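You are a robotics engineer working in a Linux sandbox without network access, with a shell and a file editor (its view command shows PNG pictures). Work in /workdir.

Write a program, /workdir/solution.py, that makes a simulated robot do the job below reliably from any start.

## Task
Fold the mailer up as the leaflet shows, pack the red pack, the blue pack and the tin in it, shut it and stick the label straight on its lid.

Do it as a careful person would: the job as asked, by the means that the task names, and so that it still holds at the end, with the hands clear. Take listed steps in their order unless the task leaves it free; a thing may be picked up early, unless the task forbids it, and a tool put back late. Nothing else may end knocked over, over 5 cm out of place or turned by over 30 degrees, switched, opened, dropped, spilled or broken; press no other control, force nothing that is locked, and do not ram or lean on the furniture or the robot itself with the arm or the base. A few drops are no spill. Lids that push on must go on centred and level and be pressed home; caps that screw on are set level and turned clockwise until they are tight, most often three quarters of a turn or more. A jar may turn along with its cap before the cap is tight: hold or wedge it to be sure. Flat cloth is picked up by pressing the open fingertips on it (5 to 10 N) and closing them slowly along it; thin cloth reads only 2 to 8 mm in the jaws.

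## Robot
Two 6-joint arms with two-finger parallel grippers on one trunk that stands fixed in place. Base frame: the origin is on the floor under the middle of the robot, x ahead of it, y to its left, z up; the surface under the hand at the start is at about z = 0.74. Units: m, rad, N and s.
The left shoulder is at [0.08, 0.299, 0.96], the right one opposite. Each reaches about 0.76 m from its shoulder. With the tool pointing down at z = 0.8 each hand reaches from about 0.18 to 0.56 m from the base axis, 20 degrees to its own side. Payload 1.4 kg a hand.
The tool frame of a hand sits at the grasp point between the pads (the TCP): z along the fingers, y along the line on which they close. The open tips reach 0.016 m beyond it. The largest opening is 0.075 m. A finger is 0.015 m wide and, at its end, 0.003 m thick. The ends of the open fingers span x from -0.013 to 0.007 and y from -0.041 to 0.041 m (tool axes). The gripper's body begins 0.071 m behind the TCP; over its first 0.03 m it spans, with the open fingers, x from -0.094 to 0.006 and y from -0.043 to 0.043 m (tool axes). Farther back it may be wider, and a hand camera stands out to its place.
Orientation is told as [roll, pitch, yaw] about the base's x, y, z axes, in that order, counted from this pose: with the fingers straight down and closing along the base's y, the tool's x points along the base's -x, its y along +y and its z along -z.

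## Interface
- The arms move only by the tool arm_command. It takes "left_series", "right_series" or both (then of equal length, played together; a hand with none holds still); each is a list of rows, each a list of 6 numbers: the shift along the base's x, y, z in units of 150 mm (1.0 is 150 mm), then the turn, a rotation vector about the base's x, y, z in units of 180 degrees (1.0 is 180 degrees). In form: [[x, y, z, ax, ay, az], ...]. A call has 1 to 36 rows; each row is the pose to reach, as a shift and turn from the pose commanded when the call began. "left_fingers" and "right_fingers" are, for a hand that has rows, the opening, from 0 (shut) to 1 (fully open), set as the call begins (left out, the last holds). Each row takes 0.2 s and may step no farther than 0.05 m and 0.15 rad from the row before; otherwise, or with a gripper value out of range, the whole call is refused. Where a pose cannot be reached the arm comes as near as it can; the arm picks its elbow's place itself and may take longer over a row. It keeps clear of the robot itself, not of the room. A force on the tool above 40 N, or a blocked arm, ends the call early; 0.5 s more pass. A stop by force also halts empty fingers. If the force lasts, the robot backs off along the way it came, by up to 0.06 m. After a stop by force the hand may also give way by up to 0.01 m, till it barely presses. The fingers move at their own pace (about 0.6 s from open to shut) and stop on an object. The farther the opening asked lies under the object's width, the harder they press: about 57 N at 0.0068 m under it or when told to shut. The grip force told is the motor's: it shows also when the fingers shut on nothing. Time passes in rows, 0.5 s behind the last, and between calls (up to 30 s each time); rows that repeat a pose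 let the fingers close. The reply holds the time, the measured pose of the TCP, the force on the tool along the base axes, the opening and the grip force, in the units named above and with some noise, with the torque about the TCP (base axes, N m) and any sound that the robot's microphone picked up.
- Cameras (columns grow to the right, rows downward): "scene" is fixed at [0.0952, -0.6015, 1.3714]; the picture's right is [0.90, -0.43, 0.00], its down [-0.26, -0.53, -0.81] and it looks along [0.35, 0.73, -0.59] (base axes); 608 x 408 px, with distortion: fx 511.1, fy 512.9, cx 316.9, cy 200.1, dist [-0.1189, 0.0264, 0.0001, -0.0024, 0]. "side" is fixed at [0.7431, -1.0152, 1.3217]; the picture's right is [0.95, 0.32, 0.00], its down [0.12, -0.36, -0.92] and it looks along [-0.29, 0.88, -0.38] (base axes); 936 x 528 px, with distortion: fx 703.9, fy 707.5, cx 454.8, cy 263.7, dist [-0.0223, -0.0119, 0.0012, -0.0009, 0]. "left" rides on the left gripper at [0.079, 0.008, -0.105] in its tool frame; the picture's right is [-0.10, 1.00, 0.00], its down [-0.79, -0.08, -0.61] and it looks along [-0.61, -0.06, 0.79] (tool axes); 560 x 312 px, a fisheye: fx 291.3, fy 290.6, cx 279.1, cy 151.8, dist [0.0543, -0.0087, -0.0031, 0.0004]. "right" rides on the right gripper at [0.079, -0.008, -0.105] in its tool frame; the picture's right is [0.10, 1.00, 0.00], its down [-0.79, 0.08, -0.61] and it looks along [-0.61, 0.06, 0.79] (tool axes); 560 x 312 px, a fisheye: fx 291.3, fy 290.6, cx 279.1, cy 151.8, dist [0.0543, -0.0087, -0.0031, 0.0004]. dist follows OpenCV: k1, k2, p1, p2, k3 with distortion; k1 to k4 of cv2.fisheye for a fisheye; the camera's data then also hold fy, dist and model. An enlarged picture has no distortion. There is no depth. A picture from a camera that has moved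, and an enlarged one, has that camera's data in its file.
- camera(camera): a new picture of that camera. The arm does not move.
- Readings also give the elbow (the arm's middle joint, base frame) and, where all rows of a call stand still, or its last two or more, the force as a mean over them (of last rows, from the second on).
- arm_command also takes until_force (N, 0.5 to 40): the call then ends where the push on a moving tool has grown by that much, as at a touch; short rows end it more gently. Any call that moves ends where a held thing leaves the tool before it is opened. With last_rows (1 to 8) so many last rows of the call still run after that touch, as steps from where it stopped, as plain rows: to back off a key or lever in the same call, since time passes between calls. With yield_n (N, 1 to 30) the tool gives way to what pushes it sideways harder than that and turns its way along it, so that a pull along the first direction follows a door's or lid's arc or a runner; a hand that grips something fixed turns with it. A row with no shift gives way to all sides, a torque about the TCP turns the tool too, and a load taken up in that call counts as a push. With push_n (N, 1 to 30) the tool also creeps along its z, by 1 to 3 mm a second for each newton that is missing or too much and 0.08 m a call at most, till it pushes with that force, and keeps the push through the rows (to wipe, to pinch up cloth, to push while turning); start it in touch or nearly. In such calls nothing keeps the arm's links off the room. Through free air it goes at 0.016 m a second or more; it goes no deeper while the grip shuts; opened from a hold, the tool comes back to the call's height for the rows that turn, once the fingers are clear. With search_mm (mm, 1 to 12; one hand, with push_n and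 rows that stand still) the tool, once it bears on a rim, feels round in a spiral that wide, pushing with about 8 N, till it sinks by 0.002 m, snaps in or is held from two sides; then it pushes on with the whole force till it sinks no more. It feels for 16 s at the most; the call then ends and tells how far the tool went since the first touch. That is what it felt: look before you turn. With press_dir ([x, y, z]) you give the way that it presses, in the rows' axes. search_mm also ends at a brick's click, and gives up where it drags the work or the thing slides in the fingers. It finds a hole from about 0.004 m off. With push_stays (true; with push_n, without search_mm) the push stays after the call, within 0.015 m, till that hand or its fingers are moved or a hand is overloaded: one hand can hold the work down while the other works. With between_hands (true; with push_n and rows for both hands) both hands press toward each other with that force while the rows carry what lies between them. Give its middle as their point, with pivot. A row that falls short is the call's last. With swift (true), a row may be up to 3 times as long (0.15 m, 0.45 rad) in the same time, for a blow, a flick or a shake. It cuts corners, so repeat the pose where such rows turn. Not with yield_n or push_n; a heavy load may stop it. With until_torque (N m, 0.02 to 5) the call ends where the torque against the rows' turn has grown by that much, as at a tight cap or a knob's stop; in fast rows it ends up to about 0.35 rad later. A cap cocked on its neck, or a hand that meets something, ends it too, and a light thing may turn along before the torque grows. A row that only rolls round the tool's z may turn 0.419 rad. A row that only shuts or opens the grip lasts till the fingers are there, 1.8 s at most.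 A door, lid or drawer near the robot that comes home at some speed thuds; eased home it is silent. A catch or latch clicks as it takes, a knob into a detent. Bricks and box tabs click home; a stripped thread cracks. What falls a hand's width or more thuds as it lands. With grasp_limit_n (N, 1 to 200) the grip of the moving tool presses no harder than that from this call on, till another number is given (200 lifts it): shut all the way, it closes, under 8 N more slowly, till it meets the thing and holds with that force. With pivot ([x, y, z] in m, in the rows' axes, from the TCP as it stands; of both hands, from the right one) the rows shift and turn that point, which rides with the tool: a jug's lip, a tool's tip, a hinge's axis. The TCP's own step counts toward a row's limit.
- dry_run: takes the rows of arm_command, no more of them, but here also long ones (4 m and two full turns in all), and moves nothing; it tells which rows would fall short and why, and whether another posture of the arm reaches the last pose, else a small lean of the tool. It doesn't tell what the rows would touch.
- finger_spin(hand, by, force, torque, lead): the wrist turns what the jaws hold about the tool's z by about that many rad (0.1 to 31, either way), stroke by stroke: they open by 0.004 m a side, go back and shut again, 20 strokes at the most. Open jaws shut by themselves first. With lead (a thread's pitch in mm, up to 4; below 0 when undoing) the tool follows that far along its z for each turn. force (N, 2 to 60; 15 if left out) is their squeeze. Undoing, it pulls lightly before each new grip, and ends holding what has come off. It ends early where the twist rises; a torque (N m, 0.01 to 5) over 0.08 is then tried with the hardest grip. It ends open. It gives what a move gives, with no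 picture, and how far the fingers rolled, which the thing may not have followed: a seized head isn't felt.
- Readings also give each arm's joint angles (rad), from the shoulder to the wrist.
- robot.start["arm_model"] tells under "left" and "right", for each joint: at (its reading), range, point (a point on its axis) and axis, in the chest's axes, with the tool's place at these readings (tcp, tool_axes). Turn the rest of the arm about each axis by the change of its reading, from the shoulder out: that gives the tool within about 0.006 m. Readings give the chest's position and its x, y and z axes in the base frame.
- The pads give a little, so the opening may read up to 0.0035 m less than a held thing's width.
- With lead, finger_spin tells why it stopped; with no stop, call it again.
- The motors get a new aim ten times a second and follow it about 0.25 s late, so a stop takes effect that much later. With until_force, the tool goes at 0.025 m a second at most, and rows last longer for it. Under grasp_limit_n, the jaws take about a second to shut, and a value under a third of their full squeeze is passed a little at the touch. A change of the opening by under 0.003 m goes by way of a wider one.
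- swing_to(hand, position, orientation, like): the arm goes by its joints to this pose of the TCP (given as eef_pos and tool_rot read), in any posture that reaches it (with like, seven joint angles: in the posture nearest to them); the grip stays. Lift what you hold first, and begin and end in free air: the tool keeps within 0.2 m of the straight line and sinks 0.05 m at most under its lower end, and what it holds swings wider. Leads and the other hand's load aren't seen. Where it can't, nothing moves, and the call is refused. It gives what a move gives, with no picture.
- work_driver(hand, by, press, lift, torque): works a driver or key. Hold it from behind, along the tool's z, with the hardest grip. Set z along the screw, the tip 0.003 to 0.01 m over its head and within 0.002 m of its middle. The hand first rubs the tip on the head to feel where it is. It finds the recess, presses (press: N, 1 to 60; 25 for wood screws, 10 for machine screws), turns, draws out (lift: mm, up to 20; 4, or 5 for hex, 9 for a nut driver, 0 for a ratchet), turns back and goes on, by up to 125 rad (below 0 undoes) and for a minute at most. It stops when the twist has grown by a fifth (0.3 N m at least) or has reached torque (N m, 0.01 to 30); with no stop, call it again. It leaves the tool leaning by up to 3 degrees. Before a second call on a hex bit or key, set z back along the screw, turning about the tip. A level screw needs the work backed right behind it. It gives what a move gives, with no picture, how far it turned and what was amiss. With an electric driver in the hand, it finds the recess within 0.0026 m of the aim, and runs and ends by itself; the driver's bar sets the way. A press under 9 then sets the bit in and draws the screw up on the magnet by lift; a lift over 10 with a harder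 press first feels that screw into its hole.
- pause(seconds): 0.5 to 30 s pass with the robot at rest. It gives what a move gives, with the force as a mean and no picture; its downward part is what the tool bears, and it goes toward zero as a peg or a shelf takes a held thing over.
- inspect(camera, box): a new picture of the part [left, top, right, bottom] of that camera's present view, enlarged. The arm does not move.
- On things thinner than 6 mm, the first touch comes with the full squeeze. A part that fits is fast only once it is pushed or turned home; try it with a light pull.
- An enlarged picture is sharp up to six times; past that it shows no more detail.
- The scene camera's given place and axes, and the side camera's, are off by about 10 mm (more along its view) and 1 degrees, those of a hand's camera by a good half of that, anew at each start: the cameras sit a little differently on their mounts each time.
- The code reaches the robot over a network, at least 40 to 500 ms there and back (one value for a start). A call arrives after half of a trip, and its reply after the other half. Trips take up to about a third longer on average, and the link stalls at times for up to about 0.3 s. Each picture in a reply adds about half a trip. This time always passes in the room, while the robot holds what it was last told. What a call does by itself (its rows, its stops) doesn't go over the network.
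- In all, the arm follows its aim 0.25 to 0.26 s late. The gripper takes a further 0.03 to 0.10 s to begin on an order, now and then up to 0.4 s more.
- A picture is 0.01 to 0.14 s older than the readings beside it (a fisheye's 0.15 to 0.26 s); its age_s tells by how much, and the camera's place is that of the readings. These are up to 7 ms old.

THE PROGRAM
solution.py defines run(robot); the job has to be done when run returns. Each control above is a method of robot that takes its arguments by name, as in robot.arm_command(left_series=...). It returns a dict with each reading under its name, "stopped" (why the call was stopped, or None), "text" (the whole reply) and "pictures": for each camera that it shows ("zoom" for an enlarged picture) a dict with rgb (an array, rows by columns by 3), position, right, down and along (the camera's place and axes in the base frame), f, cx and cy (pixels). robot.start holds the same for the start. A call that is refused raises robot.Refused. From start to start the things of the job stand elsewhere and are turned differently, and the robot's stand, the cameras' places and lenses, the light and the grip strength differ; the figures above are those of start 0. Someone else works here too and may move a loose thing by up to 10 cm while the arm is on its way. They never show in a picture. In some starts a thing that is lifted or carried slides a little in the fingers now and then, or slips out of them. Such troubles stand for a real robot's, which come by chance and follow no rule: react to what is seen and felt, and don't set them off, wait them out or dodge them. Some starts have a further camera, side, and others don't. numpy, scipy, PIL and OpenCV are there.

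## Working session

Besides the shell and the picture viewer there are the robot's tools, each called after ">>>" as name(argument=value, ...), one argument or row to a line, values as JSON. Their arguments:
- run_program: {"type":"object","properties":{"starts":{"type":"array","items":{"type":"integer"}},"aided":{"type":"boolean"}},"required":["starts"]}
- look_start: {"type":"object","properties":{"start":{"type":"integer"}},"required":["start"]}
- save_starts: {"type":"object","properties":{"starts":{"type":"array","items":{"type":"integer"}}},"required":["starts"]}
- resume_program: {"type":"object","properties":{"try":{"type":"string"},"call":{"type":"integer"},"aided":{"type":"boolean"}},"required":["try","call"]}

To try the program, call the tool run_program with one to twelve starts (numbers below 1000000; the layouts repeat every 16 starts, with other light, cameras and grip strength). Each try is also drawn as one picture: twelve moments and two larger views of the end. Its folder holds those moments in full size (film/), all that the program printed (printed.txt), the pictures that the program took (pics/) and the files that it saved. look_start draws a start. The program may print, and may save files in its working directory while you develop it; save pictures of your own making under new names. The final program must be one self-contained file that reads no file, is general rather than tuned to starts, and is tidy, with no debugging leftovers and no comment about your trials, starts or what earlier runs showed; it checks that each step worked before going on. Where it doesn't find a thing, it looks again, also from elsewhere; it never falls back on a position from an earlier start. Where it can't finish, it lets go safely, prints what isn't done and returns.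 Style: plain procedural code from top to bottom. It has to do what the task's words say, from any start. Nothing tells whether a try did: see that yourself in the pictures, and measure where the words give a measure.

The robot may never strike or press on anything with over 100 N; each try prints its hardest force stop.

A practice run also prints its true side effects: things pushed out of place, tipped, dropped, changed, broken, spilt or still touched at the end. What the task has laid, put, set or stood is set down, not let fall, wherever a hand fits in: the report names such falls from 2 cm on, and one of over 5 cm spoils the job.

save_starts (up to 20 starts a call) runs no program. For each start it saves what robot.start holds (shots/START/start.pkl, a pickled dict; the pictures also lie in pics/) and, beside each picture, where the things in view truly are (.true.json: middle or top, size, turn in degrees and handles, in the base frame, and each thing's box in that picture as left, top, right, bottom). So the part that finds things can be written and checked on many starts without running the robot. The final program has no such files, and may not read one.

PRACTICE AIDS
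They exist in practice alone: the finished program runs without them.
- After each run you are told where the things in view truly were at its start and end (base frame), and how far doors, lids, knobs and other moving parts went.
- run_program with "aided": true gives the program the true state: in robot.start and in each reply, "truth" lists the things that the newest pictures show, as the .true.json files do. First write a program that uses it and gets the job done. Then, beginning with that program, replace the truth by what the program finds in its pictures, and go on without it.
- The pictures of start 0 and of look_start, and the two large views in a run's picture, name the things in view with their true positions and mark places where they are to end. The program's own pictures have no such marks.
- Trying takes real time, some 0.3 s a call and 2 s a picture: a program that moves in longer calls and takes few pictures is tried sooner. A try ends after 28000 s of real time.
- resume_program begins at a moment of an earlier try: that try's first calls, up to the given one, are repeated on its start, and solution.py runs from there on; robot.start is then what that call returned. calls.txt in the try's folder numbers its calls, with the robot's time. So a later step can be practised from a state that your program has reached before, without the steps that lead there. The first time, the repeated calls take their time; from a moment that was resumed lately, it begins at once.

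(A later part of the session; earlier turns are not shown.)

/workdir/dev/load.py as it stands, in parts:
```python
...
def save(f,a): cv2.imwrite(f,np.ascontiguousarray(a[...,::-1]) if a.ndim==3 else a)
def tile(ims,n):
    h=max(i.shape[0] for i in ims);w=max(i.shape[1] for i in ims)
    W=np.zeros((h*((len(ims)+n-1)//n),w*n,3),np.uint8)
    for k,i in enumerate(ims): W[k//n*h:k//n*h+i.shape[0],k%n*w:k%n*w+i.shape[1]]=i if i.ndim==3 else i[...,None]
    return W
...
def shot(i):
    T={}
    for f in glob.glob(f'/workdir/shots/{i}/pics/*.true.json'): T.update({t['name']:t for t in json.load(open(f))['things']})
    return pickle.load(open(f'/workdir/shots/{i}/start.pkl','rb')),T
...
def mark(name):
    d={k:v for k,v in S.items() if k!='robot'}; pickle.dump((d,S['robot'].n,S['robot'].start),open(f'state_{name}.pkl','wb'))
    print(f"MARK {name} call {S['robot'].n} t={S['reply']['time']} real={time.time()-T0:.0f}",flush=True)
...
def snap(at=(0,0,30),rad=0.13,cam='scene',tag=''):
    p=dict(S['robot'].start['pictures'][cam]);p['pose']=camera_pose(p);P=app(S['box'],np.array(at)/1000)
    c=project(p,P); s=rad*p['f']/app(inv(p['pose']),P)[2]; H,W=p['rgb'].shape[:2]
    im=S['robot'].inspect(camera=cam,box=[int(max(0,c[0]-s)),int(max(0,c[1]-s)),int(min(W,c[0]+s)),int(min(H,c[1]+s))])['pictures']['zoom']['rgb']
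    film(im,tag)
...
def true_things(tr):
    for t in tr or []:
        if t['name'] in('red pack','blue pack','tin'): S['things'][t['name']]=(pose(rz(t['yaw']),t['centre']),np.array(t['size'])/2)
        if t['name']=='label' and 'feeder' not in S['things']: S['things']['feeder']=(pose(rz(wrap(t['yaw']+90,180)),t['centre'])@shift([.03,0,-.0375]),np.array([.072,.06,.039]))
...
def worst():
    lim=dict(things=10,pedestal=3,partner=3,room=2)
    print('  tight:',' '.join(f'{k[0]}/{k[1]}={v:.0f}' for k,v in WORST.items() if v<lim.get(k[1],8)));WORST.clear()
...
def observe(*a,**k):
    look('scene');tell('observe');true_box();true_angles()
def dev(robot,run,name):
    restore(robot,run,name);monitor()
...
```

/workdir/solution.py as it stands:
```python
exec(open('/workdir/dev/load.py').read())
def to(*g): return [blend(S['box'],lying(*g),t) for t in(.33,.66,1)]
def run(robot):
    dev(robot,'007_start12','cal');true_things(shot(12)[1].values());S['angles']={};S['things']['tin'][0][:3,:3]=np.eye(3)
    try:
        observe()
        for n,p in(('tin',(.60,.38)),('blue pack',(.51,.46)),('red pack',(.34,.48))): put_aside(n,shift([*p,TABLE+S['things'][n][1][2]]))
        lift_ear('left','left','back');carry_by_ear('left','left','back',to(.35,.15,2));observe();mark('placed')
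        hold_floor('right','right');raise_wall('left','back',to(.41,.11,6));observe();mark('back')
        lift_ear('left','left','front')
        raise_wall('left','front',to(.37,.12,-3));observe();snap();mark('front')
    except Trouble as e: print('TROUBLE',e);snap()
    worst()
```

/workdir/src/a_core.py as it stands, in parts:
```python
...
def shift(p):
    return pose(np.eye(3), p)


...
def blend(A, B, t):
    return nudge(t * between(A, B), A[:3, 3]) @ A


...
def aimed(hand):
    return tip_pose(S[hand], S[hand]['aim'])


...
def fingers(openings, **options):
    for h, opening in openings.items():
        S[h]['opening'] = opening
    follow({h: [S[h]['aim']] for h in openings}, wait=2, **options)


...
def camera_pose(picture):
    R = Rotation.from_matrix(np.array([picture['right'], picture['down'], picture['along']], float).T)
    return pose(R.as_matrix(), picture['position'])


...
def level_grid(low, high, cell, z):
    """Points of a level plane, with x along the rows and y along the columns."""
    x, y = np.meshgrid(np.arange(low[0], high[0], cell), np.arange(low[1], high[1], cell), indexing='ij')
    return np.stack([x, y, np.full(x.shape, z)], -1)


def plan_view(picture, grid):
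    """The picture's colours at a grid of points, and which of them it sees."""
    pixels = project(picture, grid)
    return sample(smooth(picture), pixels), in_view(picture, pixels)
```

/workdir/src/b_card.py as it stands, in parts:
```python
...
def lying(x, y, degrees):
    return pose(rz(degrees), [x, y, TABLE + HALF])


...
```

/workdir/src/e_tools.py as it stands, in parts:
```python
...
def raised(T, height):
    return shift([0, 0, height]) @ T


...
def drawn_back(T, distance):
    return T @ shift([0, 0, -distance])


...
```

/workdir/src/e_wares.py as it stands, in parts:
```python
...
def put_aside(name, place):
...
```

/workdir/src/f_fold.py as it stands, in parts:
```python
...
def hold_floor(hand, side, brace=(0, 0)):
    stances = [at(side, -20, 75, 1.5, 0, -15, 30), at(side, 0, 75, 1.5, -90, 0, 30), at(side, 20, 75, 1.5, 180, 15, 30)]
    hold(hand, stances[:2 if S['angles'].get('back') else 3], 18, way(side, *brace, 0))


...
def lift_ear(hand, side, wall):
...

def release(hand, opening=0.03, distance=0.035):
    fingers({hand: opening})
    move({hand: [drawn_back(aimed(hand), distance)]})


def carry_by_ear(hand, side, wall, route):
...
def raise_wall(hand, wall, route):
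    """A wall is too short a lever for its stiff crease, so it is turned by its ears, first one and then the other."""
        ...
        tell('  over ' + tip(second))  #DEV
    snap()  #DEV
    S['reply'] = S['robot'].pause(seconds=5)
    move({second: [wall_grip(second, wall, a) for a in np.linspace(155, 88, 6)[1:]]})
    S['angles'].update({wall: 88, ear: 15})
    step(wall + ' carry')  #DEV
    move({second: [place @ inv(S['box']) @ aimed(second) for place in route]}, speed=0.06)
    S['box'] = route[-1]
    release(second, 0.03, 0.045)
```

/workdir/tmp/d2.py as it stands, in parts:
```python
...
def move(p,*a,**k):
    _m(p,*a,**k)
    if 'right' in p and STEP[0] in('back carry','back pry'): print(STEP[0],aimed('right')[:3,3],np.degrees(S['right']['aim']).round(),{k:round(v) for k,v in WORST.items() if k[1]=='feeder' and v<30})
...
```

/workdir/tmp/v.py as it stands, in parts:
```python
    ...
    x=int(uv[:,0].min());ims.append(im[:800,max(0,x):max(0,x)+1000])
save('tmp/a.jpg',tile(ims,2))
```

```bash
cd /workdir; cat dev/load.py; cat tmp/dry.py; cat dev/opt.py
```

```text
import glob,pickle,time,json,os,sys
for _f in sorted(glob.glob('/workdir/src/[a-z]_*.py')): exec(compile(open(_f).read(),_f,'exec'))
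np.set_printoptions(precision=2,suppress=True,linewidth=170)
def save(f,a): cv2.imwrite(f,np.ascontiguousarray(a[...,::-1]) if a.ndim==3 else a)
def tile(ims,n):
    h=max(i.shape[0] for i in ims);w=max(i.shape[1] for i in ims)
    W=np.zeros((h*((len(ims)+n-1)//n),w*n,3),np.uint8)
    for k,i in enumerate(ims): W[k//n*h:k//n*h+i.shape[0],k%n*w:k%n*w+i.shape[1]]=i if i.ndim==3 else i[...,None]
    return W
NAMES={'front':'front wall','back':'back wall','lid':'lid','tuck':'tuck flap'}
for _n,_s in(('L','left'),('R','right')):
    for _k,_l in(('front ear','front ear'),('back ear','back ear'),('outer','outer wall'),('top','wall top'),('inner','inner wall'),('wing','lid wing')): NAMES[_k+' '+_n]=_s+' '+_l
def truth_state(tr):
    T={t['name']:t for t in tr or []}; m=T.get('mailer')
    ang={k:T['mailer '+v]['now'] for k,v in NAMES.items() if 'mailer '+v in T}
    if m is None: return None,ang
    a=m['yaw']+90
    if 'outer L' in ang and 'outer R' in ang:
        d=np.subtract(T['mailer left outer wall']['pivot'],T['mailer right outer wall']['pivot']); a+=np.clip(wrap(np.degrees(np.arctan2(-d[0],d[1]))-a),-.4,.4)
    return lying(m['centre'][0],m['centre'][1],a),ang
def shot(i):
    T={}
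    for f in glob.glob(f'/workdir/shots/{i}/pics/*.true.json'): T.update({t['name']:t for t in json.load(open(f))['things']})
    return pickle.load(open(f'/workdir/shots/{i}/start.pkl','rb')),T
def draw(p,box,ang,C=None,col=(0,255,0),img=None):
    im=p['rgb'].copy() if img is None else img; F=panel_frames(box,ang)
    for i,n in enumerate(PANELS):
        uv=project(p,app(F[n],RIM[RIM_PANEL==i]),C); uv=np.int32(uv[in_view(p,uv,0)]+.5); im[uv[:,1],uv[:,0]]=col
    return im
class Counter:
    def __init__(s,robot,n=0,start=None): s.r=robot;s.n=n;s.start=start or robot.start;s.Refused=robot.Refused;s.truth=robot.start.get('truth')
    def __getattr__(s,k):
        def f(**kw):
            s.n+=1; r=getattr(s.r,k)(**kw); s.truth=r.get('truth') or s.truth
            ex={a:b for a,b in r.items() if not a.startswith(('left_','right_','chest','left joints','right joints')) and a not in('text','time','truth','pictures','taken') and b}
            if ex and k!='inspect': print('   [call %d]'%s.n,ex)
            return r
        return f
LOG=[];T0=time.time()
def mark(name):
    d={k:v for k,v in S.items() if k!='robot'}; pickle.dump((d,S['robot'].n,S['robot'].start),open(f'state_{name}.pkl','wb'))
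    print(f"MARK {name} call {S['robot'].n} t={S['reply']['time']} real={time.time()-T0:.0f}",flush=True)
class Fake:
    start={};Refused=Exception
def restore(robot,run,name):
    d,n,start=pickle.load(open(glob.glob(f'/workdir/runs/{run}*/state_{name}.pkl')[0],'rb')); S.clear();S.update(d); S['robot']=Counter(robot or Fake,n,start)
    for h in HANDS: S[h].setdefault('push',np.zeros(3));S[h].setdefault('load',np.zeros((0,4)))
    S.setdefault('things',{});S.setdefault('sounds',[])
def tell(tag='',keys=None):
    M,a=truth_state(S['robot'].truth)
    m=[t for t in S['robot'].truth or [] if t['name']=='mailer']
    print(tag,'' if M is None else 'box d(%.0f %.0f %.1f) z%.0f tilt %s'%(*(app(inv(S['box']),M[:3,3])[:2]*1000),wrap(heading(M)-heading(S['box'])),m[0]['centre'][2]*1000,m[0]['tilt']),
      {k:round(v) for k,v in a.items() if (abs(v)>0.6 if keys is None else k in keys)},flush=True)
def tip(h):
    B=inv(S['box']); return '%s at %s aim %s F %s'%(h[0],(app(B,where(h)[:3,3])*1000).round(1),(app(B,aimed(h)[:3,3])*1000).round(0),(B[:3,:3]@S['reply'][h+'_ft_force']).round(0))
FILM=[]
def snap(at=(0,0,30),rad=0.13,cam='scene',tag=''):
    p=dict(S['robot'].start['pictures'][cam]);p['pose']=camera_pose(p);P=app(S['box'],np.array(at)/1000)
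    c=project(p,P); s=rad*p['f']/app(inv(p['pose']),P)[2]; H,W=p['rgb'].shape[:2]
    im=S['robot'].inspect(camera=cam,box=[int(max(0,c[0]-s)),int(max(0,c[1]-s)),int(min(W,c[0]+s)),int(min(H,c[1]+s))])['pictures']['zoom']['rgb']
    film(im,tag)
def film(im,tag=''):
    im=cv2.resize(im,(600,int(600*im.shape[0]/im.shape[1])),interpolation=cv2.INTER_AREA); cv2.putText(im,f'{len(FILM)} {tag}',(4,18),0,0.6,(255,0,0),2); FILM.append(im)
    k=(len(FILM)-1)//12; save(f'/workdir/tmp/film{k}.jpg',tile(FILM[12*k:],3))
def true_box():
    """dev: follow the box by truth, keeping the calibration's gauge"""
    M,a=truth_state(S['robot'].truth)
    if M is None: print('no truth');return
    if 'gauge' not in S: S['gauge']=S['box']@inv(M)
    S['box']=S['gauge']@M
import threading
def watchdog(seconds):
    def bark(): print('WATCHDOG',flush=True); os._exit(3)
    t=threading.Timer(seconds,bark); t.daemon=True; t.start()
watchdog(globals().get('LIMIT',600))
def true_things(tr):
    for t in tr or []:
        if t['name'] in('red pack','blue pack','tin'): S['things'][t['name']]=(pose(rz(t['yaw']),t['centre']),np.array(t['size'])/2)
        if t['name']=='label' and 'feeder' not in S['things']: S['things']['feeder']=(pose(rz(wrap(t['yaw']+90,180)),t['centre'])@shift([.03,0,-.0375]),np.array([.072,.06,.039]))
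def true_angles():
    S['angles'].update(truth_state(S['robot'].truth)[1])

WORST={};STEP=['']
def monitor():
    """dev: record the least clearances of all tracks"""
    plain=send
    def f(tracks,*a,**k):
        for h,t in tracks.items():
            t=np.array(t);c=clearances(h,t,S[h]['opening'],S['angles']);r=S[h]['range']
            c['room']=np.minimum(t-r[:,0],r[:,1]-t).min(1)*.0573
            bl=arm_balls(h,t,S[h]['opening']);bl=(bl[0][:,:-10],bl[1][:-10]);del c['things'],c['mailer'],c['table']
            c.update({n:block_gap(bl,b) for n,b in dict(S['things'],mast=MAST).items() if STEP[0] not in('aside','pack')})
            for n in c:
                key=(STEP[0]+" "+h[0],n);WORST[key]=min(WORST.get(key,99),c[n].min()*1000)
        return plain(tracks,*a,**k)
    globals()['send']=f
def step(name): STEP[0]=name
def worst():
    lim=dict(things=10,pedestal=3,partner=3,room=2)
    print('  tight:',' '.join(f'{k[0]}/{k[1]}={v:.0f}' for k,v in WORST.items() if v<lim.get(k[1],8)));WORST.clear()
class Ideal:
    Refused=Exception;truth=None;n=0
    def __init__(s,start): s.start=start;s.t=0
    def arm_command(s,**k):
        s.t+=.8+.2*len(k.get('left_series',k.get('right_series')));s.n+=1
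        r=dict(s.start,stopped=None,time=round(s.t,1))
        for h in HANDS:
            T=chain(S[h],S[h]['aim'])[0];r[h+'_eef_pos']=T[:3,3];r[h+'_tool_rot']=Rotation.from_matrix(T[:3,:3]@DOWN).as_euler('xyz')
            r[h+'_joint angles']=np.insert(S[h]['aim'],2,0);r[h+'_ft_force']=-S[h]['push'];r[h+'_width']=S[h]['opening']
        return r
    def pause(s,seconds): s.t+=seconds;return S['reply']
def offline(box,layout=None):
    st,T=shot(layout or 0);begin(Ideal(st));S['box']=lying(*box) if box else truth_state(T.values())[0]
    for h in HANDS: S[h]['aim']=parked(h);S[h]['sent']=chain(S[h],S[h]['aim'])[0]
    if layout is not None: true_things(T.values())
    g=globals();g['tell']=g['snap']=g['mark']=g['observe']=lambda *a,**k:None
BOXES=[(.35,.0,0),(.36,.12,-12),(.36,-.1,12),(.43,.1,10),(.43,-.08,-12),(.352,.043,16),(.38,0,-15)]
def observe(*a,**k):
    look('scene');tell('observe');true_box();true_angles()
def dev(robot,run,name):
    restore(robot,run,name);monitor()
def quiet(): print(' '*1500+'.')
def dev_shift(name,xy):
    P=S['things'][name][0];T=pose(rz(wrap(heading(P)+20,180)-20)@DOWN,[*P[:2,3],TABLE+.005]);G=pose(T[:3,:3],[*xy,TABLE+.005])
    go('left',raised(T,.04),.075);move({'left':[T]});fingers({'left':0});move({'left':[raised(T,.04),raised(G,.04),G]});fingers({'left':.07});move({'left':[raised(G,.05)]});P[:2,3]=xy
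def locate(name):
    if isinstance(S['robot'],Ideal): return
    old=S['things'][name][0];look('left');true_things([t for t in S['robot'].truth if t['name']==name]);P,h=S['things'][name]
    if P is not old: P=S['gauge']@P;S['things'][name]=(pose(rz(heading(old)+(0 if name=='tin' else wrap(heading(P)-heading(old),180))),P[:3,3]),h)
exec(open('/workdir/solution.py').read())
def dev(robot,a,b):
    restore(None,a,b);S['robot']=Ideal(S['robot'].start);monitor()
look=true_box=tell=snap=mark=observe=film=lambda *a,**k:None
holds=lambda n:True
run(None);print('sim time',round(S['robot'].t))
LIMIT=500
exec(open('/workdir/dev/load.py').read())
class R0: start=shot(12)[0]
begin(R0)
BOXES=[(.35,.0,0),(.36,.12,-12),(.36,-.1,12),(.43,.1,10),(.43,-.08,-12),(.38,.05,15),(.38,0,-15)]
def optimise(states,holder,grid,hand='left',skip=()):
    """states: list of (angles,(u,v,w),push dir). Returns best orientation chain."""
    G=np.array([(y,a,b) for y in grid[0] for a in grid[1] for b in grid[2]]);costs=[];infos=[]
    for ang,p,d in states:
        S['box']=lying(*BOXES[0]);T=np.array([touching(at(hand,*p,*g),way(hand,*d)) for g in G]);L=inv(S['box'])@T
        loc=np.concatenate([FINGER,FINGER*[1,-1,1,1],PALM]);c=(loc[:,:3]-TIP)@np.swapaxes(T[:,:3,:3],1,2)+T[:,None,:3,3]
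        F=panel_frames(S['box'],ang);dist=np.maximum(.016-loc[:,2],0)
        g=np.min([panel_gaps((c,loc[:,3]),n,F[n]) for n in PANELS]+[c[...,2]-loc[:,3]-TABLE-.025*(dist>.1)],0)
        m=(g/np.minimum(.016,.17*dist))[:,dist>.01].min(1)
        ok=np.nonzero(m>min(.3,m.max()-.3))[0];room=np.full(len(G),-1.);oth=room.copy();rs=[];os_=[]
        for b in BOXES:
            S['box']=lying(*b);S[other(hand)]['opening']=0;S[other(hand)]['aim']=solve(other(hand),at(other(hand),*holder))[0]
            q,r=solve(hand,S['box']@L[ok]);rs.append(r);cl=clearances(hand,q,0,ang);bl=arm_balls(hand,q,0);F=panel_frames(S['box'],ang)
            wr=np.min([panel_gaps((bl[0][:,-17:-10],bl[1][-17:-10]),n,F[n]).min(1) for n in PANELS],0)
            os_.append(np.min([cl['pedestal']+.008,cl['partner']+.008,wr],0))
        room[ok]=np.min(rs,0);oth[ok]=np.min(os_,0)
        costs.append(20*np.maximum(1-m,0)**2+20*np.maximum(1-room/.15,0)**2*.3+10*np.maximum(1-oth/.016,0)**2);infos.append(np.c_[m,room,oth*1000])
    Rm=L[:,:3,:3].reshape(-1,9);D=np.arccos(np.clip((Rm@Rm.T-1)/2,-1,1))**2*3
    tot=costs[0];back=[]
    for c in costs[1:]: A=tot[:,None]+D;back.append(A.argmin(0));tot=A.min(0)+c
    k=[tot.argmin()]
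    for b in back[::-1]: k.insert(0,b[k[0]])
    for i,j in enumerate(k): print(np.round(states[i][1]),G[j],infos[i][j])
def survey(hand,p,ang,op=0,holder=None):
    out=[]
    for b in BOXES:
        S['box']=lying(*b);o=other(hand);S[o]['opening']=0;S[o]['aim']=solve(o,at(o,*holder))[0] if holder else parked(o)
        q,r=solve(hand,at(hand,*p));cl=clearances(hand,q,op,ang);bl=arm_balls(hand,q,op);F=panel_frames(S['box'],ang)
        g={n:panel_gaps(bl,n,F[n]).min() for n in PANELS if n!='floor'}
        out.append([r,min(g.values())*1000,cl['pedestal']*1000,cl['partner']*1000])
    return np.min(out,0)
```

View /workdir/start0/pics/000_scene.png

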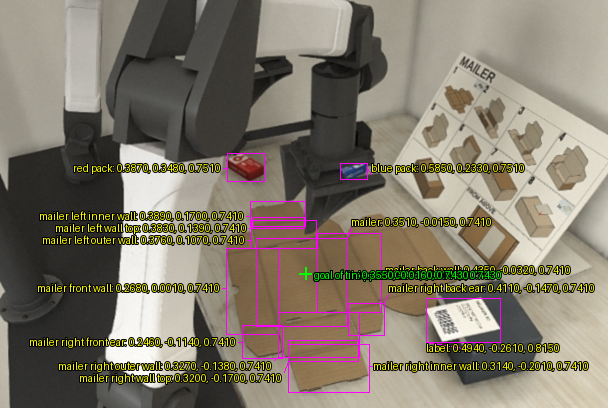

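```bash
cd /workdir; sed -i 's/to(.41,.11,6)/to(.41,.15,6)/; s/to(.37,.12,-3)/to(.37,.15,-3)/' solution.py; python3 tmp/dry.py
```

```text
TROUBLE the left hand cannot reach [0.36 0.28 0.79]
  tight: back carry r/feeder=-9 back first l/room=1 back over r/pedestal=2 front pry l/pedestal=1 front first l/pedestal=-4 front first l/room=1 front second l/room=1
sim time 171
```

```bash
cd /workdir; python3 - <<'E'
import re
p='src/f_fold.py';s=open(p).read()
s=s.replace("""def release(hand, opening=0.03, distance=0.035):
    fingers({hand: opening})
    move({hand: [drawn_back(aimed(hand), distance)]})""","""def release(hand, opening=0.03, distance=0.035, rise=0.0):
    fingers({hand: opening})
    move({hand: [raised(drawn_back(aimed(hand), distance), rise)]})""")
s=s.replace("release(second, 0.03, 0.045)","release(second, 0.03, 0.04, 0.025)")
open(p,'w').write(s)
E
cat tmp/ear2.py; sed -i 's/to(.41,.15,6)/to(.41,.12,6)/' solution.py; python3 tmp/dry.py
```

```text
exec(open('/workdir/dev/load.py').read())
offline((.39,.04,0))
def test(h,T):
    q,r=solve(h,T);bl=arm_balls(h,q,.03);n=(bl[0][:,56:-10],bl[1][56:-10]);pd=block_gap(n,PEDESTAL)-.012
    return min(np.degrees(r.min()),pd.min()*700)
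def c(v): return '  .' if v<0 else '%3d'%v
def wg(w,a,e,s):
    end=1 if w=='back' else -1
    return gripping('right',w+' ear R',{w:a,w+' ear R':e},(end*89,118),90-end*(90-s),end)
print('per wall: (e0,s48) (e-15,48) (e-15,56) [75deg] [125deg]')
for b in[(.32,0,-5),(.35,.0,0),(.35,.1,0),(.35,.1,5),(.33,.2,2),(.38,.1,10),(.41,0,5),(.41,.1,7),(.44,.0,10),(.44,.1,12),(.39,.1,-5),(.41,.1,-10)]:
    S['box']=lying(*b);print(b,' | '.join(''.join(c(test('right',[wg(w,a,e,s) for a in A])) for A,e,s in(((135,148),0,48),((135,148),-15,48),((135,148),-15,56),((75,),0,48),((125,),0,48))) for w in('back','front')))
  tight: back carry r/feeder=-20 back first l/room=1 back over r/pedestal=2 front pry r/feeder=6 front first l/pedestal=-1 front second l/room=0 front over r/feeder=-1
sim time 194
```

```bash
cd /workdir; cat > solution.py <<'E'
exec(open('/workdir/dev/load.py').read())
def to(*g): return [blend(S['box'],lying(*g),t) for t in(.33,.66,1)]
def run(robot):
    dev(robot,'007_start12','cal');true_things(shot(12)[1].values());S['angles']={};S['things']['tin'][0][:3,:3]=np.eye(3)
    try:
        observe()
        for n,p in(('tin',(.60,.38)),('blue pack',(.51,.46)),('red pack',(.34,.48))): put_aside(n,shift([*p,TABLE+S['things'][n][1][2]]))
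        lift_ear('left','left','back');carry_by_ear('left','left','back',to(.35,.15,2));observe();mark('placed')
        hold_floor('right','right');raise_wall('left','back',to(.39,.16,6));observe();snap();mark('back')
    except Trouble as e: print('TROUBLE',e);snap()
    worst()
E
python3 tmp/dry.py
```

```text
  tight: back first l/room=1 back over r/pedestal=2
sim time 126
```

>>> resume_program(
  try="007_start12",
  call=52,
  aided=true,
)

```text
start 12: the program ran to its end; ended at 125 s after 19 calls; force stops 0; side effects: blue pack is still touched; picture: runs/045_start12/film.png
truly, at the start (base frame, m): mailer middle [0.352, 0.043, 0.741], turned -74.0 degrees; red pack middle [0.355, 0.411, 0.751], turned -101.0 degrees; mailer inside top [0.356, 0.044, 0.743], turned -74.0 degrees; blue pack middle [0.44, 0.308, 0.751], turned 23.0 degrees; tin middle [0.558, 0.309, 0.75], turned 139.0 degrees; label middle [0.511, -0.24, 0.815], turned -55.0 degrees; mailer right front ear middle [0.304, -0.093, 0.741], turned to -0.0 degrees (shut 90.0, open 0.0); mailer front wall middle [0.27, 0.02, 0.741], turned to 0.0 degrees (shut 90.0, open 0.0); mailer right outer wall middle [0.387, -0.077, 0.741], turned to -0.0 degrees (shut 90.0, open 0.0); mailer right wall top middle [0.396, -0.108, 0.741], turned to 0.0 degrees (shut 90.0, open 0.0); mailer right inner wall middle [0.404, -0.139, 0.741], turned to 0.0 degrees (shut 90.0, open 0.0); mailer left inner wall middle [0.3, 0.225, 0.741], turned to 0.0 degrees (shut 90.0, open 0.0); mailer left wall top middle [0.309, 0.194, 0.741], turned to 0.0 degrees (shut 90.0, open 0.0); mailer left front ear middle [0.239, 0.133, 0.741], turned to -0.0 degrees (shut 90.0, open 0.0); mailer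 left outer wall middle [0.318, 0.163, 0.741], turned to -0.0 degrees (shut 90.0, open 0.0); mailer right back ear middle [0.465, -0.046, 0.741], turned to 0.0 degrees (shut 90.0, open 0.0)
truly, at the end (base frame, m): mailer middle [0.352, 0.043, 0.741], turned -74.0 degrees; red pack middle [0.355, 0.411, 0.751], turned -101.0 degrees; mailer inside top [0.356, 0.044, 0.743], turned -74.0 degrees; blue pack middle [0.499, 0.446, 0.79], turned 2.0 degrees; tin middle [0.592, 0.386, 0.75], turned 136.0 degrees; label middle [0.511, -0.24, 0.815], turned -55.0 degrees; red cord tip middle [0.377, -0.414, 0.746], turned -90.0 degrees; red cord tip middle [0.377, -0.456, 0.746], turned -90.0 degrees; mailer left lid wing middle [0.487, 0.192, 0.741], turned to 0.0 degrees (shut 90.0, open 0.0); orange cord tip middle [0.377, -0.504, 0.746], turned -90.0 degrees; mailer left back ear middle [0.401, 0.179, 0.741], turned to 0.0 degrees (shut 90.0, open 0.0); red drawcord middle [0.458, -0.435, 0.743]; orange cord tip middle [0.377, -0.546, 0.746], turned -90.0 degrees; mailer left inner wall middle [0.3, 0.225, 0.741], turned to 0.0 degrees (shut 90.0, open 0.0); mailer left wall top middle [0.309, 0.194, 0.741], turned to 0.0 degrees (shut 90.0, open 0.0); orange drawcord middle [0.458, -0.525, 0.743]
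truly, parts that move: mailer right front ear turns from 90 (shut) to 0 (open) degrees: -0 at the start, -0 to -0 on the way, -0 at the end; mailer front wall turns from 90 (shut) to 0 (open) degrees: 0 at the start, 0 to 0 on the way, 0 at the end; mailer right outer wall turns from 90 (shut) to 0 (open) degrees: -0 at the start, -0 to -0 on the way, -0 at the end; mailer right wall top turns from 90 (shut) to 0 (open) degrees: 0 at the start, 0 to 0 on the way, 0 at the end; mailer right inner wall turns from 90 (shut) to 0 (open) degrees: 0 at the start, 0 to 0 on the way, 0 at the end; mailer left inner wall turns from 90 (shut) to 0 (open) degrees: 0 at the start, 0 to 0 on the way, 0 at the end; mailer left wall top turns from 90 (shut) to 0 (open) degrees: 0 at the start, 0 to 0 on the way, 0 at the end; mailer left front ear turns from 90 (shut) to 0 (open) degrees: -0 at the start, -0 to -0 on the way, -0 at the end
observe box d(-2 3 0.6) z741 tilt 0 {}
   [call 70] {'stopped': 'stopped in row 5 (left hand): the arm was blocked (forearm on something outside); the commanded pose is now the measured one', 'stops so far': 1, 'stopped in row 5 (left hand)': 'the arm was blocked (forearm on something outside); the commanded pose is now the measured one'}
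TROUBLE the arm stopped (stopped in row 5 (left hand): the arm was blocked (forearm on something outside); the commanded pose is now the measured one)
  tight:
```

View /workdir/runs/045_start12/film.png

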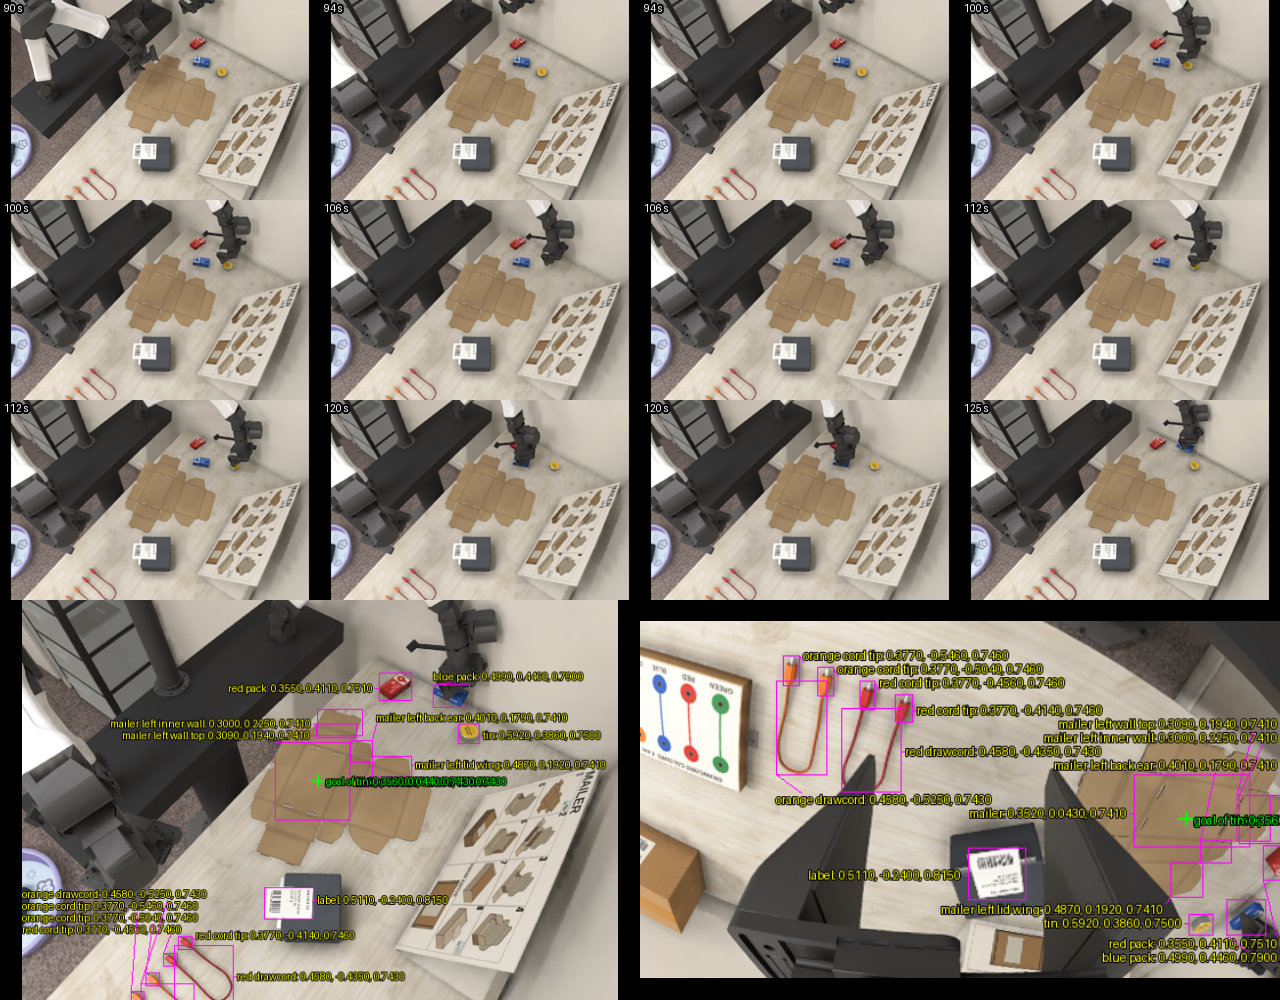

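```bash
cd /workdir; cat tmp/plans.py; cat > tmp/plans2.py <<'E'
exec(open('/workdir/dev/load.py').read())
ims=[]
for i in range(16):
    st,T=shot(i);p=st['pictures']['scene'];p['pose']=camera_pose(p)
    g=level_grid((0.1,-0.5),(1.0,0.8),0.0035,TABLE);rgb,seen=plan_view(p,g);im=np.uint8(rgb*seen[...,None])
    for y in(0,.5,.6): im[::4,int((y+.5)/.0035)]=(255,0,0)
    for x in(.2,.4,.6,.8): im[int((x-.1)/.0035),::6]=(0,0,255)
    im=np.ascontiguousarray(im[::-1,::-1]);cv2.putText(im,str(i),(4,18),0,0.6,(255,0,0),2);ims.append(im)
save('tmp/a.jpg',tile(ims,4))
E
python3 tmp/plans2.py
```

```text
exec(open('/workdir/dev/load.py').read())
ims=[]
c=0.0025
for i in range(16):
    s,T=shot(i);g=level_grid((0.05,-0.6),(0.95,0.6),c,TABLE)
    out=np.zeros(g.shape,np.uint8)
    for cam in('scene','side'):
        p=s['pictures'][cam];p['pose']=camera_pose(p);im,ok=plan_view(p,g)
        out[ok]=im[ok] if cam=='scene' else np.where(out[ok].max(-1,keepdims=True)>0,(im[ok]+out[ok])/2,im[ok])
    px=lambda P:np.int32((np.array(P)[...,:2]-[.05,-.6])/c)[...,::-1]
    M=lying(*T['mailer']['centre'][:2],T['mailer']['yaw']+90)
    for pn in PANELS.values(): cv2.polylines(out,[px(app(M,np.c_[np.array(pn[3])/1000,np.zeros(len(pn[3]))]))],True,(0,120,0))
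    for n,col in(('red pack',(255,0,0)),('blue pack',(0,0,255)),('tin',(255,255,0)),('label',(255,0,255))):
        t=T[n];a,b=np.array(t['size'][:2])/2
        cv2.polylines(out,[px(app(lying(*t['centre'][:2],t['yaw']),[[a,b,0],[-a,b,0],[-a,-b,0],[a,-b,0]]))],True,col,2)
    for x in np.arange(.1,.95,.1):
        for y in np.arange(-.5,.55,.1): cv2.circle(out,tuple(px([x,y]).tolist()),3 if abs(y)<.01 and abs(x-.4)<.01 else 1,(255,0,0),-1)
    out=np.ascontiguousarray(out[::-1,::-1]);cv2.putText(out,str(i),(5,25),0,1,(255,0,0),2);ims.append(out)
save('tmp/plans.jpg',tile(ims,4))
```

View /workdir/tmp/a.jpg

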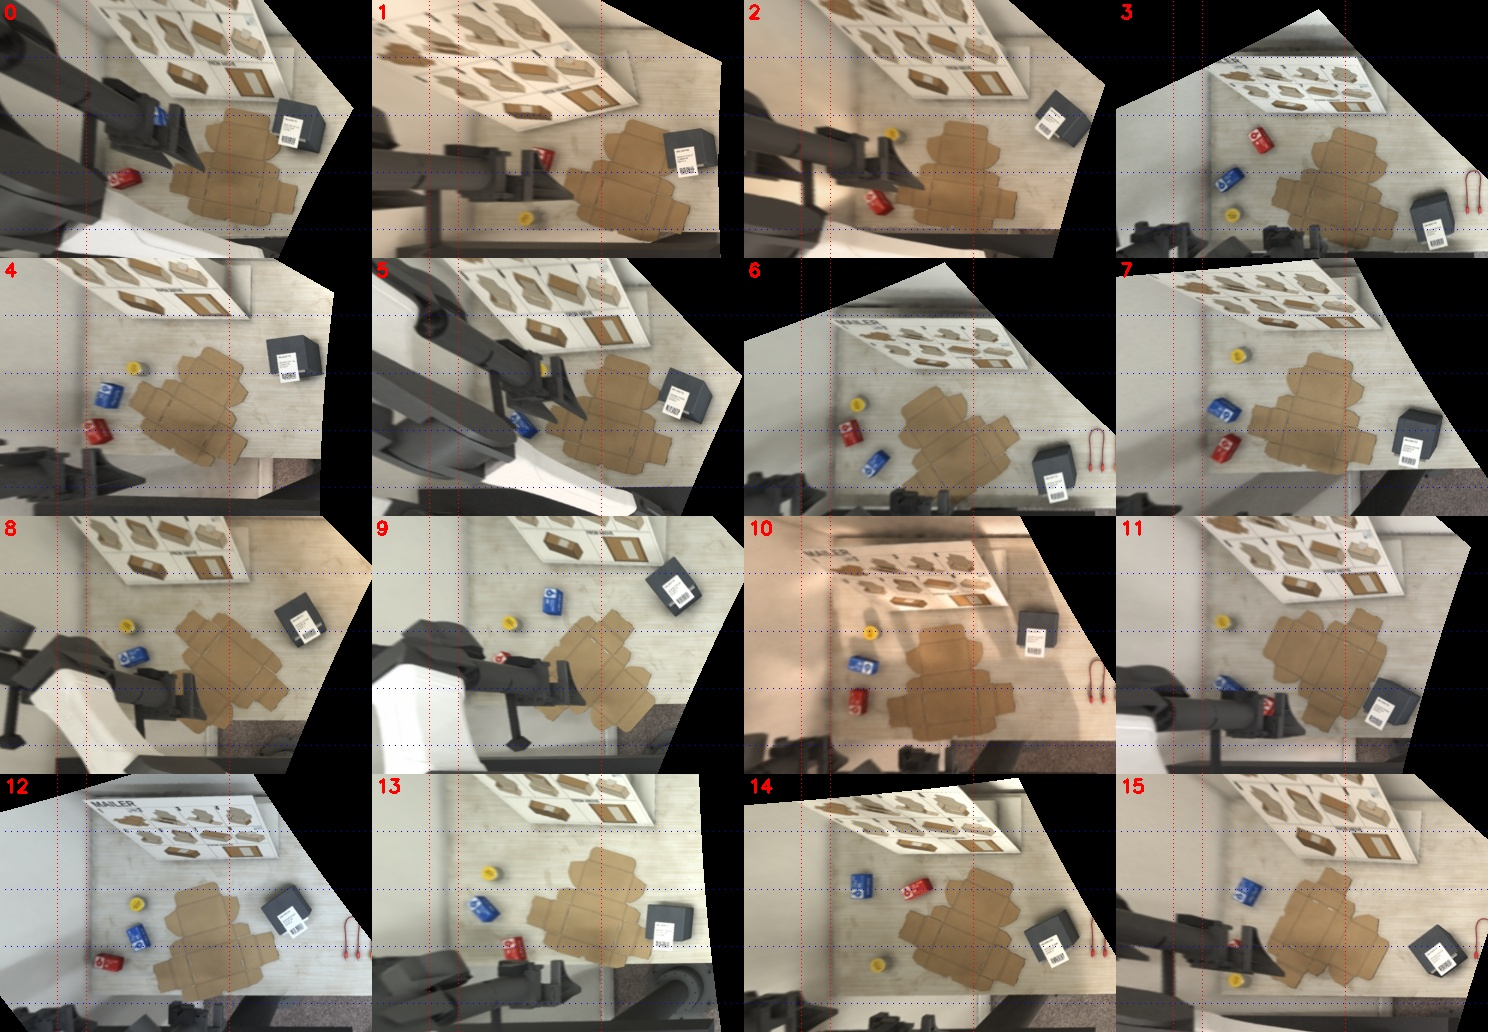

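```bash
cd /workdir; sed -n 20,200p bak/f_fold_twogrip.py; echo ------; cat bak/f_fold_planW.py; tail -3 runs/045_start12/calls.txt | cut -c1-300
```

```text
    hold_floor(other(hand), other(side), (0, -4))
    stances = [at(side, u, 143.8, -1.5, yaw, back, 7) for yaw, back in ((0, -15), (0, -5), (0, 5), (180, 15), (180, 0))]
    pry(hand, ear, stances, way(side, 0, -1, 0), way(side, 0, -8, 0), [{ear: a} for a in (4, 20, 38)])
    S['angles'][ear] = 16


def ear_grip(side, wall, wall_angle, ear_angle, slant, camera=1):
    ear, end = f'{wall} ear {letter(side)}', 1 if wall == 'back' else -1
    return gripping(side, ear, {wall: wall_angle, ear: ear_angle}, (end * 85, 119), 90 - end * (90 - slant), camera)


def scoop(hand, side, T):
    """Slip the lower finger under a slightly raised flap, and pinch it."""
    go(hand, shift(way(side, 0, 0.04, 0.002)) @ T, 0.028)
    settle([hand])
    move({hand: [T]}, speed=0.04)
    fingers({hand: 0})


def release(hand, opening=0.03, distance=0.035):
    fingers({hand: opening})
    move({hand: [drawn_back(aimed(hand), distance)]})


def carry_by_ear(hand, side, wall, route):
    step(wall + ' carry')  #DEV

    def make(option):
        ends = [place @ inv(S['box']) @ ear_grip(side, wall, 0, 45, *option) for place in (S['box'], route[-1])]
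        return [ends[0], *(place @ inv(S['box']) @ ear_grip(side, wall, 0, 55, *option) for place in route)]
    path = roomiest(hand, make, [(slant, camera) for camera in (1, -1) for slant in (90, 100, 80, 110)])
    scoop(hand, side, path[0])
    let_go(other(hand), 0.04)
    move({hand: path}, speed=0.08)
    settle([hand], 0.003, 1)
    S['box'] = route[-1]
    release(hand)


def raise_wall(hand, wall):
    """A wall is too short a lever for its stiff crease, so it is turned by one of its ears, in two grips."""
    step(wall + ' first')  #DEV
    ear = f'{wall} ear {letter(hand)}'
    hold_floor(other(hand), other(hand))
    slant = 77 if wall == 'back' else 72
    scoop(hand, hand, ear_grip(hand, wall, 0, 45, slant))
    move({hand: [(ear_grip(hand, wall, a, 50, slant), -3 * UP) for a in np.linspace(0, 62, 6)]}, wait=12)
    tell('  turned ' + tip(hand))  #DEV
    move({hand: [ear_grip(hand, wall, a, 35, slant) for a in (48, 35)]})
    release(hand)
    S['angles'].update({wall: 35, ear: 25})
    step(wall + ' second')  #DEV
    slant = 51 if wall == 'back' else 28
    T = ear_grip(hand, wall, 35, 42, slant)
    go(hand, drawn_back(T, 0.035), 0.04)
    move({hand: [T]}, speed=0.06)
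    fingers({hand: 0})
    move({hand: [(ear_grip(hand, wall, a, b, slant), -3 * UP) for a, b in np.linspace((35, 42), (85, 0), 5)]})
    tell('  upright ' + tip(hand))  #DEV
    S['angles'].update({wall: 85, ear: 0})
    stand_by(other(hand))
    step(wall + ' over')  #DEV
    move({hand: [(ear_grip(hand, wall, a, 0, slant), -6 * UP) for a in np.linspace(85, 146, 6)]}, wait=15)
    snap()  #DEV
    tell('  over ' + tip(hand))  #DEV
    move({hand: [ear_grip(hand, wall, a, 0, slant) for a in np.linspace(146, 88, 6)[1:]]})
    release(hand, 0.025, 0.05)
    S['angles'].update({wall: 88, ear: 12})
------
# ---------------------------------------------------------------- folding the tray

def lift_tuck(crease, pinned, angles):
    """With a finger under the tuck flap, swing all that lies beyond a crease through a list of angles."""
    def make(back):
        path = []
        for angle, v, force in angles:
            M = carried('tuck', {crease: angle}, pinned)
            T = against('left', 'floor', {}, (240, v), (0, back * (1 - angle / 130), 45))[0]
            path.append((pose(T[:3, :3], app(M, T[:3, 3] - 0.008 * UP * (angle > 0))), force * M[:3, 2]))
        return path
    return roomiest('left', make, (-20, -30, -40, -50))


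def break_front():
    """The front wall is too short a lever for its stiff crease, so it is held and the rest of the blank is lifted."""
    step('break front')  #DEV
    hold('right', [at('right', -70, 0, 1.5, -90, back, 30) for back in (-10, 0)], 20, (2, 1))
    pry('left', 'wing L', [tipped(at('left', 209.5, 103.5, -1.5, -70), lean) for lean in (20, 30, 40, 50)],
        way('left', -0.94, -0.34, 0), way('left', -7.5, -3, 0),
        [dict(front=a, back=b, lid=c) for a, b, c in ((1, 2, 1), (3, 11, 10), (3, 25, 15))], 'front')
    S['angles']['back'] = 6
    path = lift_tuck('front', 'front', [(0, 110, 0), (0, 62, 0)] + [(a, 62, 1) for a in (10, 35, 58, 78)]
                     + [(55, 62, 0), (30, 62, 0), (3, 62, 0)])
    go('left', path[0][0])
    tell('  released')  #DEV
    move({'left': path[1:3]}, speed=0.08)
    move({'left': path[3:-3]}, speed=0.15, wait=10)
    tell('  lift ' + tip('left'))  #DEV
    move({'left': path[-3:]}, speed=0.18)
    tell('  lift ' + tip('left'))  #DEV
    let_go('right')
    S['angles']['front'] = 22


def raise_back():
    step('back fold')  #DEV
    hold('right', [at('right', -15, 30, 1.5, 0, back, 20) for back in (-25, -15)], 16)
    path = lift_tuck('back', 'floor', [(a, 62, 0.7) for a in (15, 35, 60, 85)] + [(35, 62, 0), (35, 125, 0)])
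    move({'left': path}, speed=0.15)
    tell('  lift ' + tip('left'))  #DEV
    S['angles']['back'] = 45


def raise_front():
    step('front fold')  #DEV
    hold('right', [at('right', 35, 40, 1.5, 0, back, 30) for back in (-15, -25)], 14)

    def make(back):
        def edge(angle, u, force, depth, radial=0):
            T, push = against('left', 'front', {'front': angle}, (u, 40), (-90, back, 25), force, depth)
            return T, push + radial * way('left', np.cos(np.radians(angle)), 0, -np.sin(np.radians(angle)))
        print('back', back)
        start = S['angles']['front']
        return ([edge(start, -128, 0, 14), edge(start, -114, 0, 14, 2)]
                + [edge(a, -114, 4, 14, r) for a, r in ((start + 10, 3), (50, 2), (70, 0))]
                + [edge(a, -104, 4, 0) for a in (90, 115, 142)] + [edge(a, -106, 0, 0) for a in (115, 90, 65)])
    path = roomiest('left', make, (-25, -15, -5, 3))
    go('left', path[0][0])
    for p in path[1:-3]:
        move({'left': [p]}, speed=0.05)
        tell('  lift ' + tip('left'))  #DEV
    for _ in range(3):
        move({'left': [(aimed('left'), S['left']['push'] - 200 * lag('left'))]})
        tell('  folded ' + tip('left'))  #DEV
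    move({'left': path[-3:]})
    S['angles']['front'] = 87


def slide(hand, goal):
    step('slide')  #DEV
    hold(hand, [at(hand, 0, 0, 1.5, 0, back) for back in (-20, -30)], 14, opening=0.075)
    motion = goal @ inv(S['box'])
    grip, T = inv(where(hand)) @ S['box'], motion @ aimed(hand)
    drag = S[hand]['push'] + 6 * unit(T[:3, 3] - aimed(hand)[:3, 3])
    move({hand: [(aimed(hand), drag), (T, drag)]}, speed=0.06, spin=0.4)
    for _ in range(3):
        tell('  slid ' + tip(hand))  #DEV
        if np.linalg.norm(lag(hand)) < 0.008:
            break
        move({hand: [(T, S[hand]['push'] - lag(hand) * [200, 200, 0])]})
    S['box'] = where(hand) @ grip
    move({hand: [(where(hand), -3 * UP)]})
    let_go(hand)
69 121.6 s arm_command
70 123.9 s arm_command
71 124.3 s inspect
```

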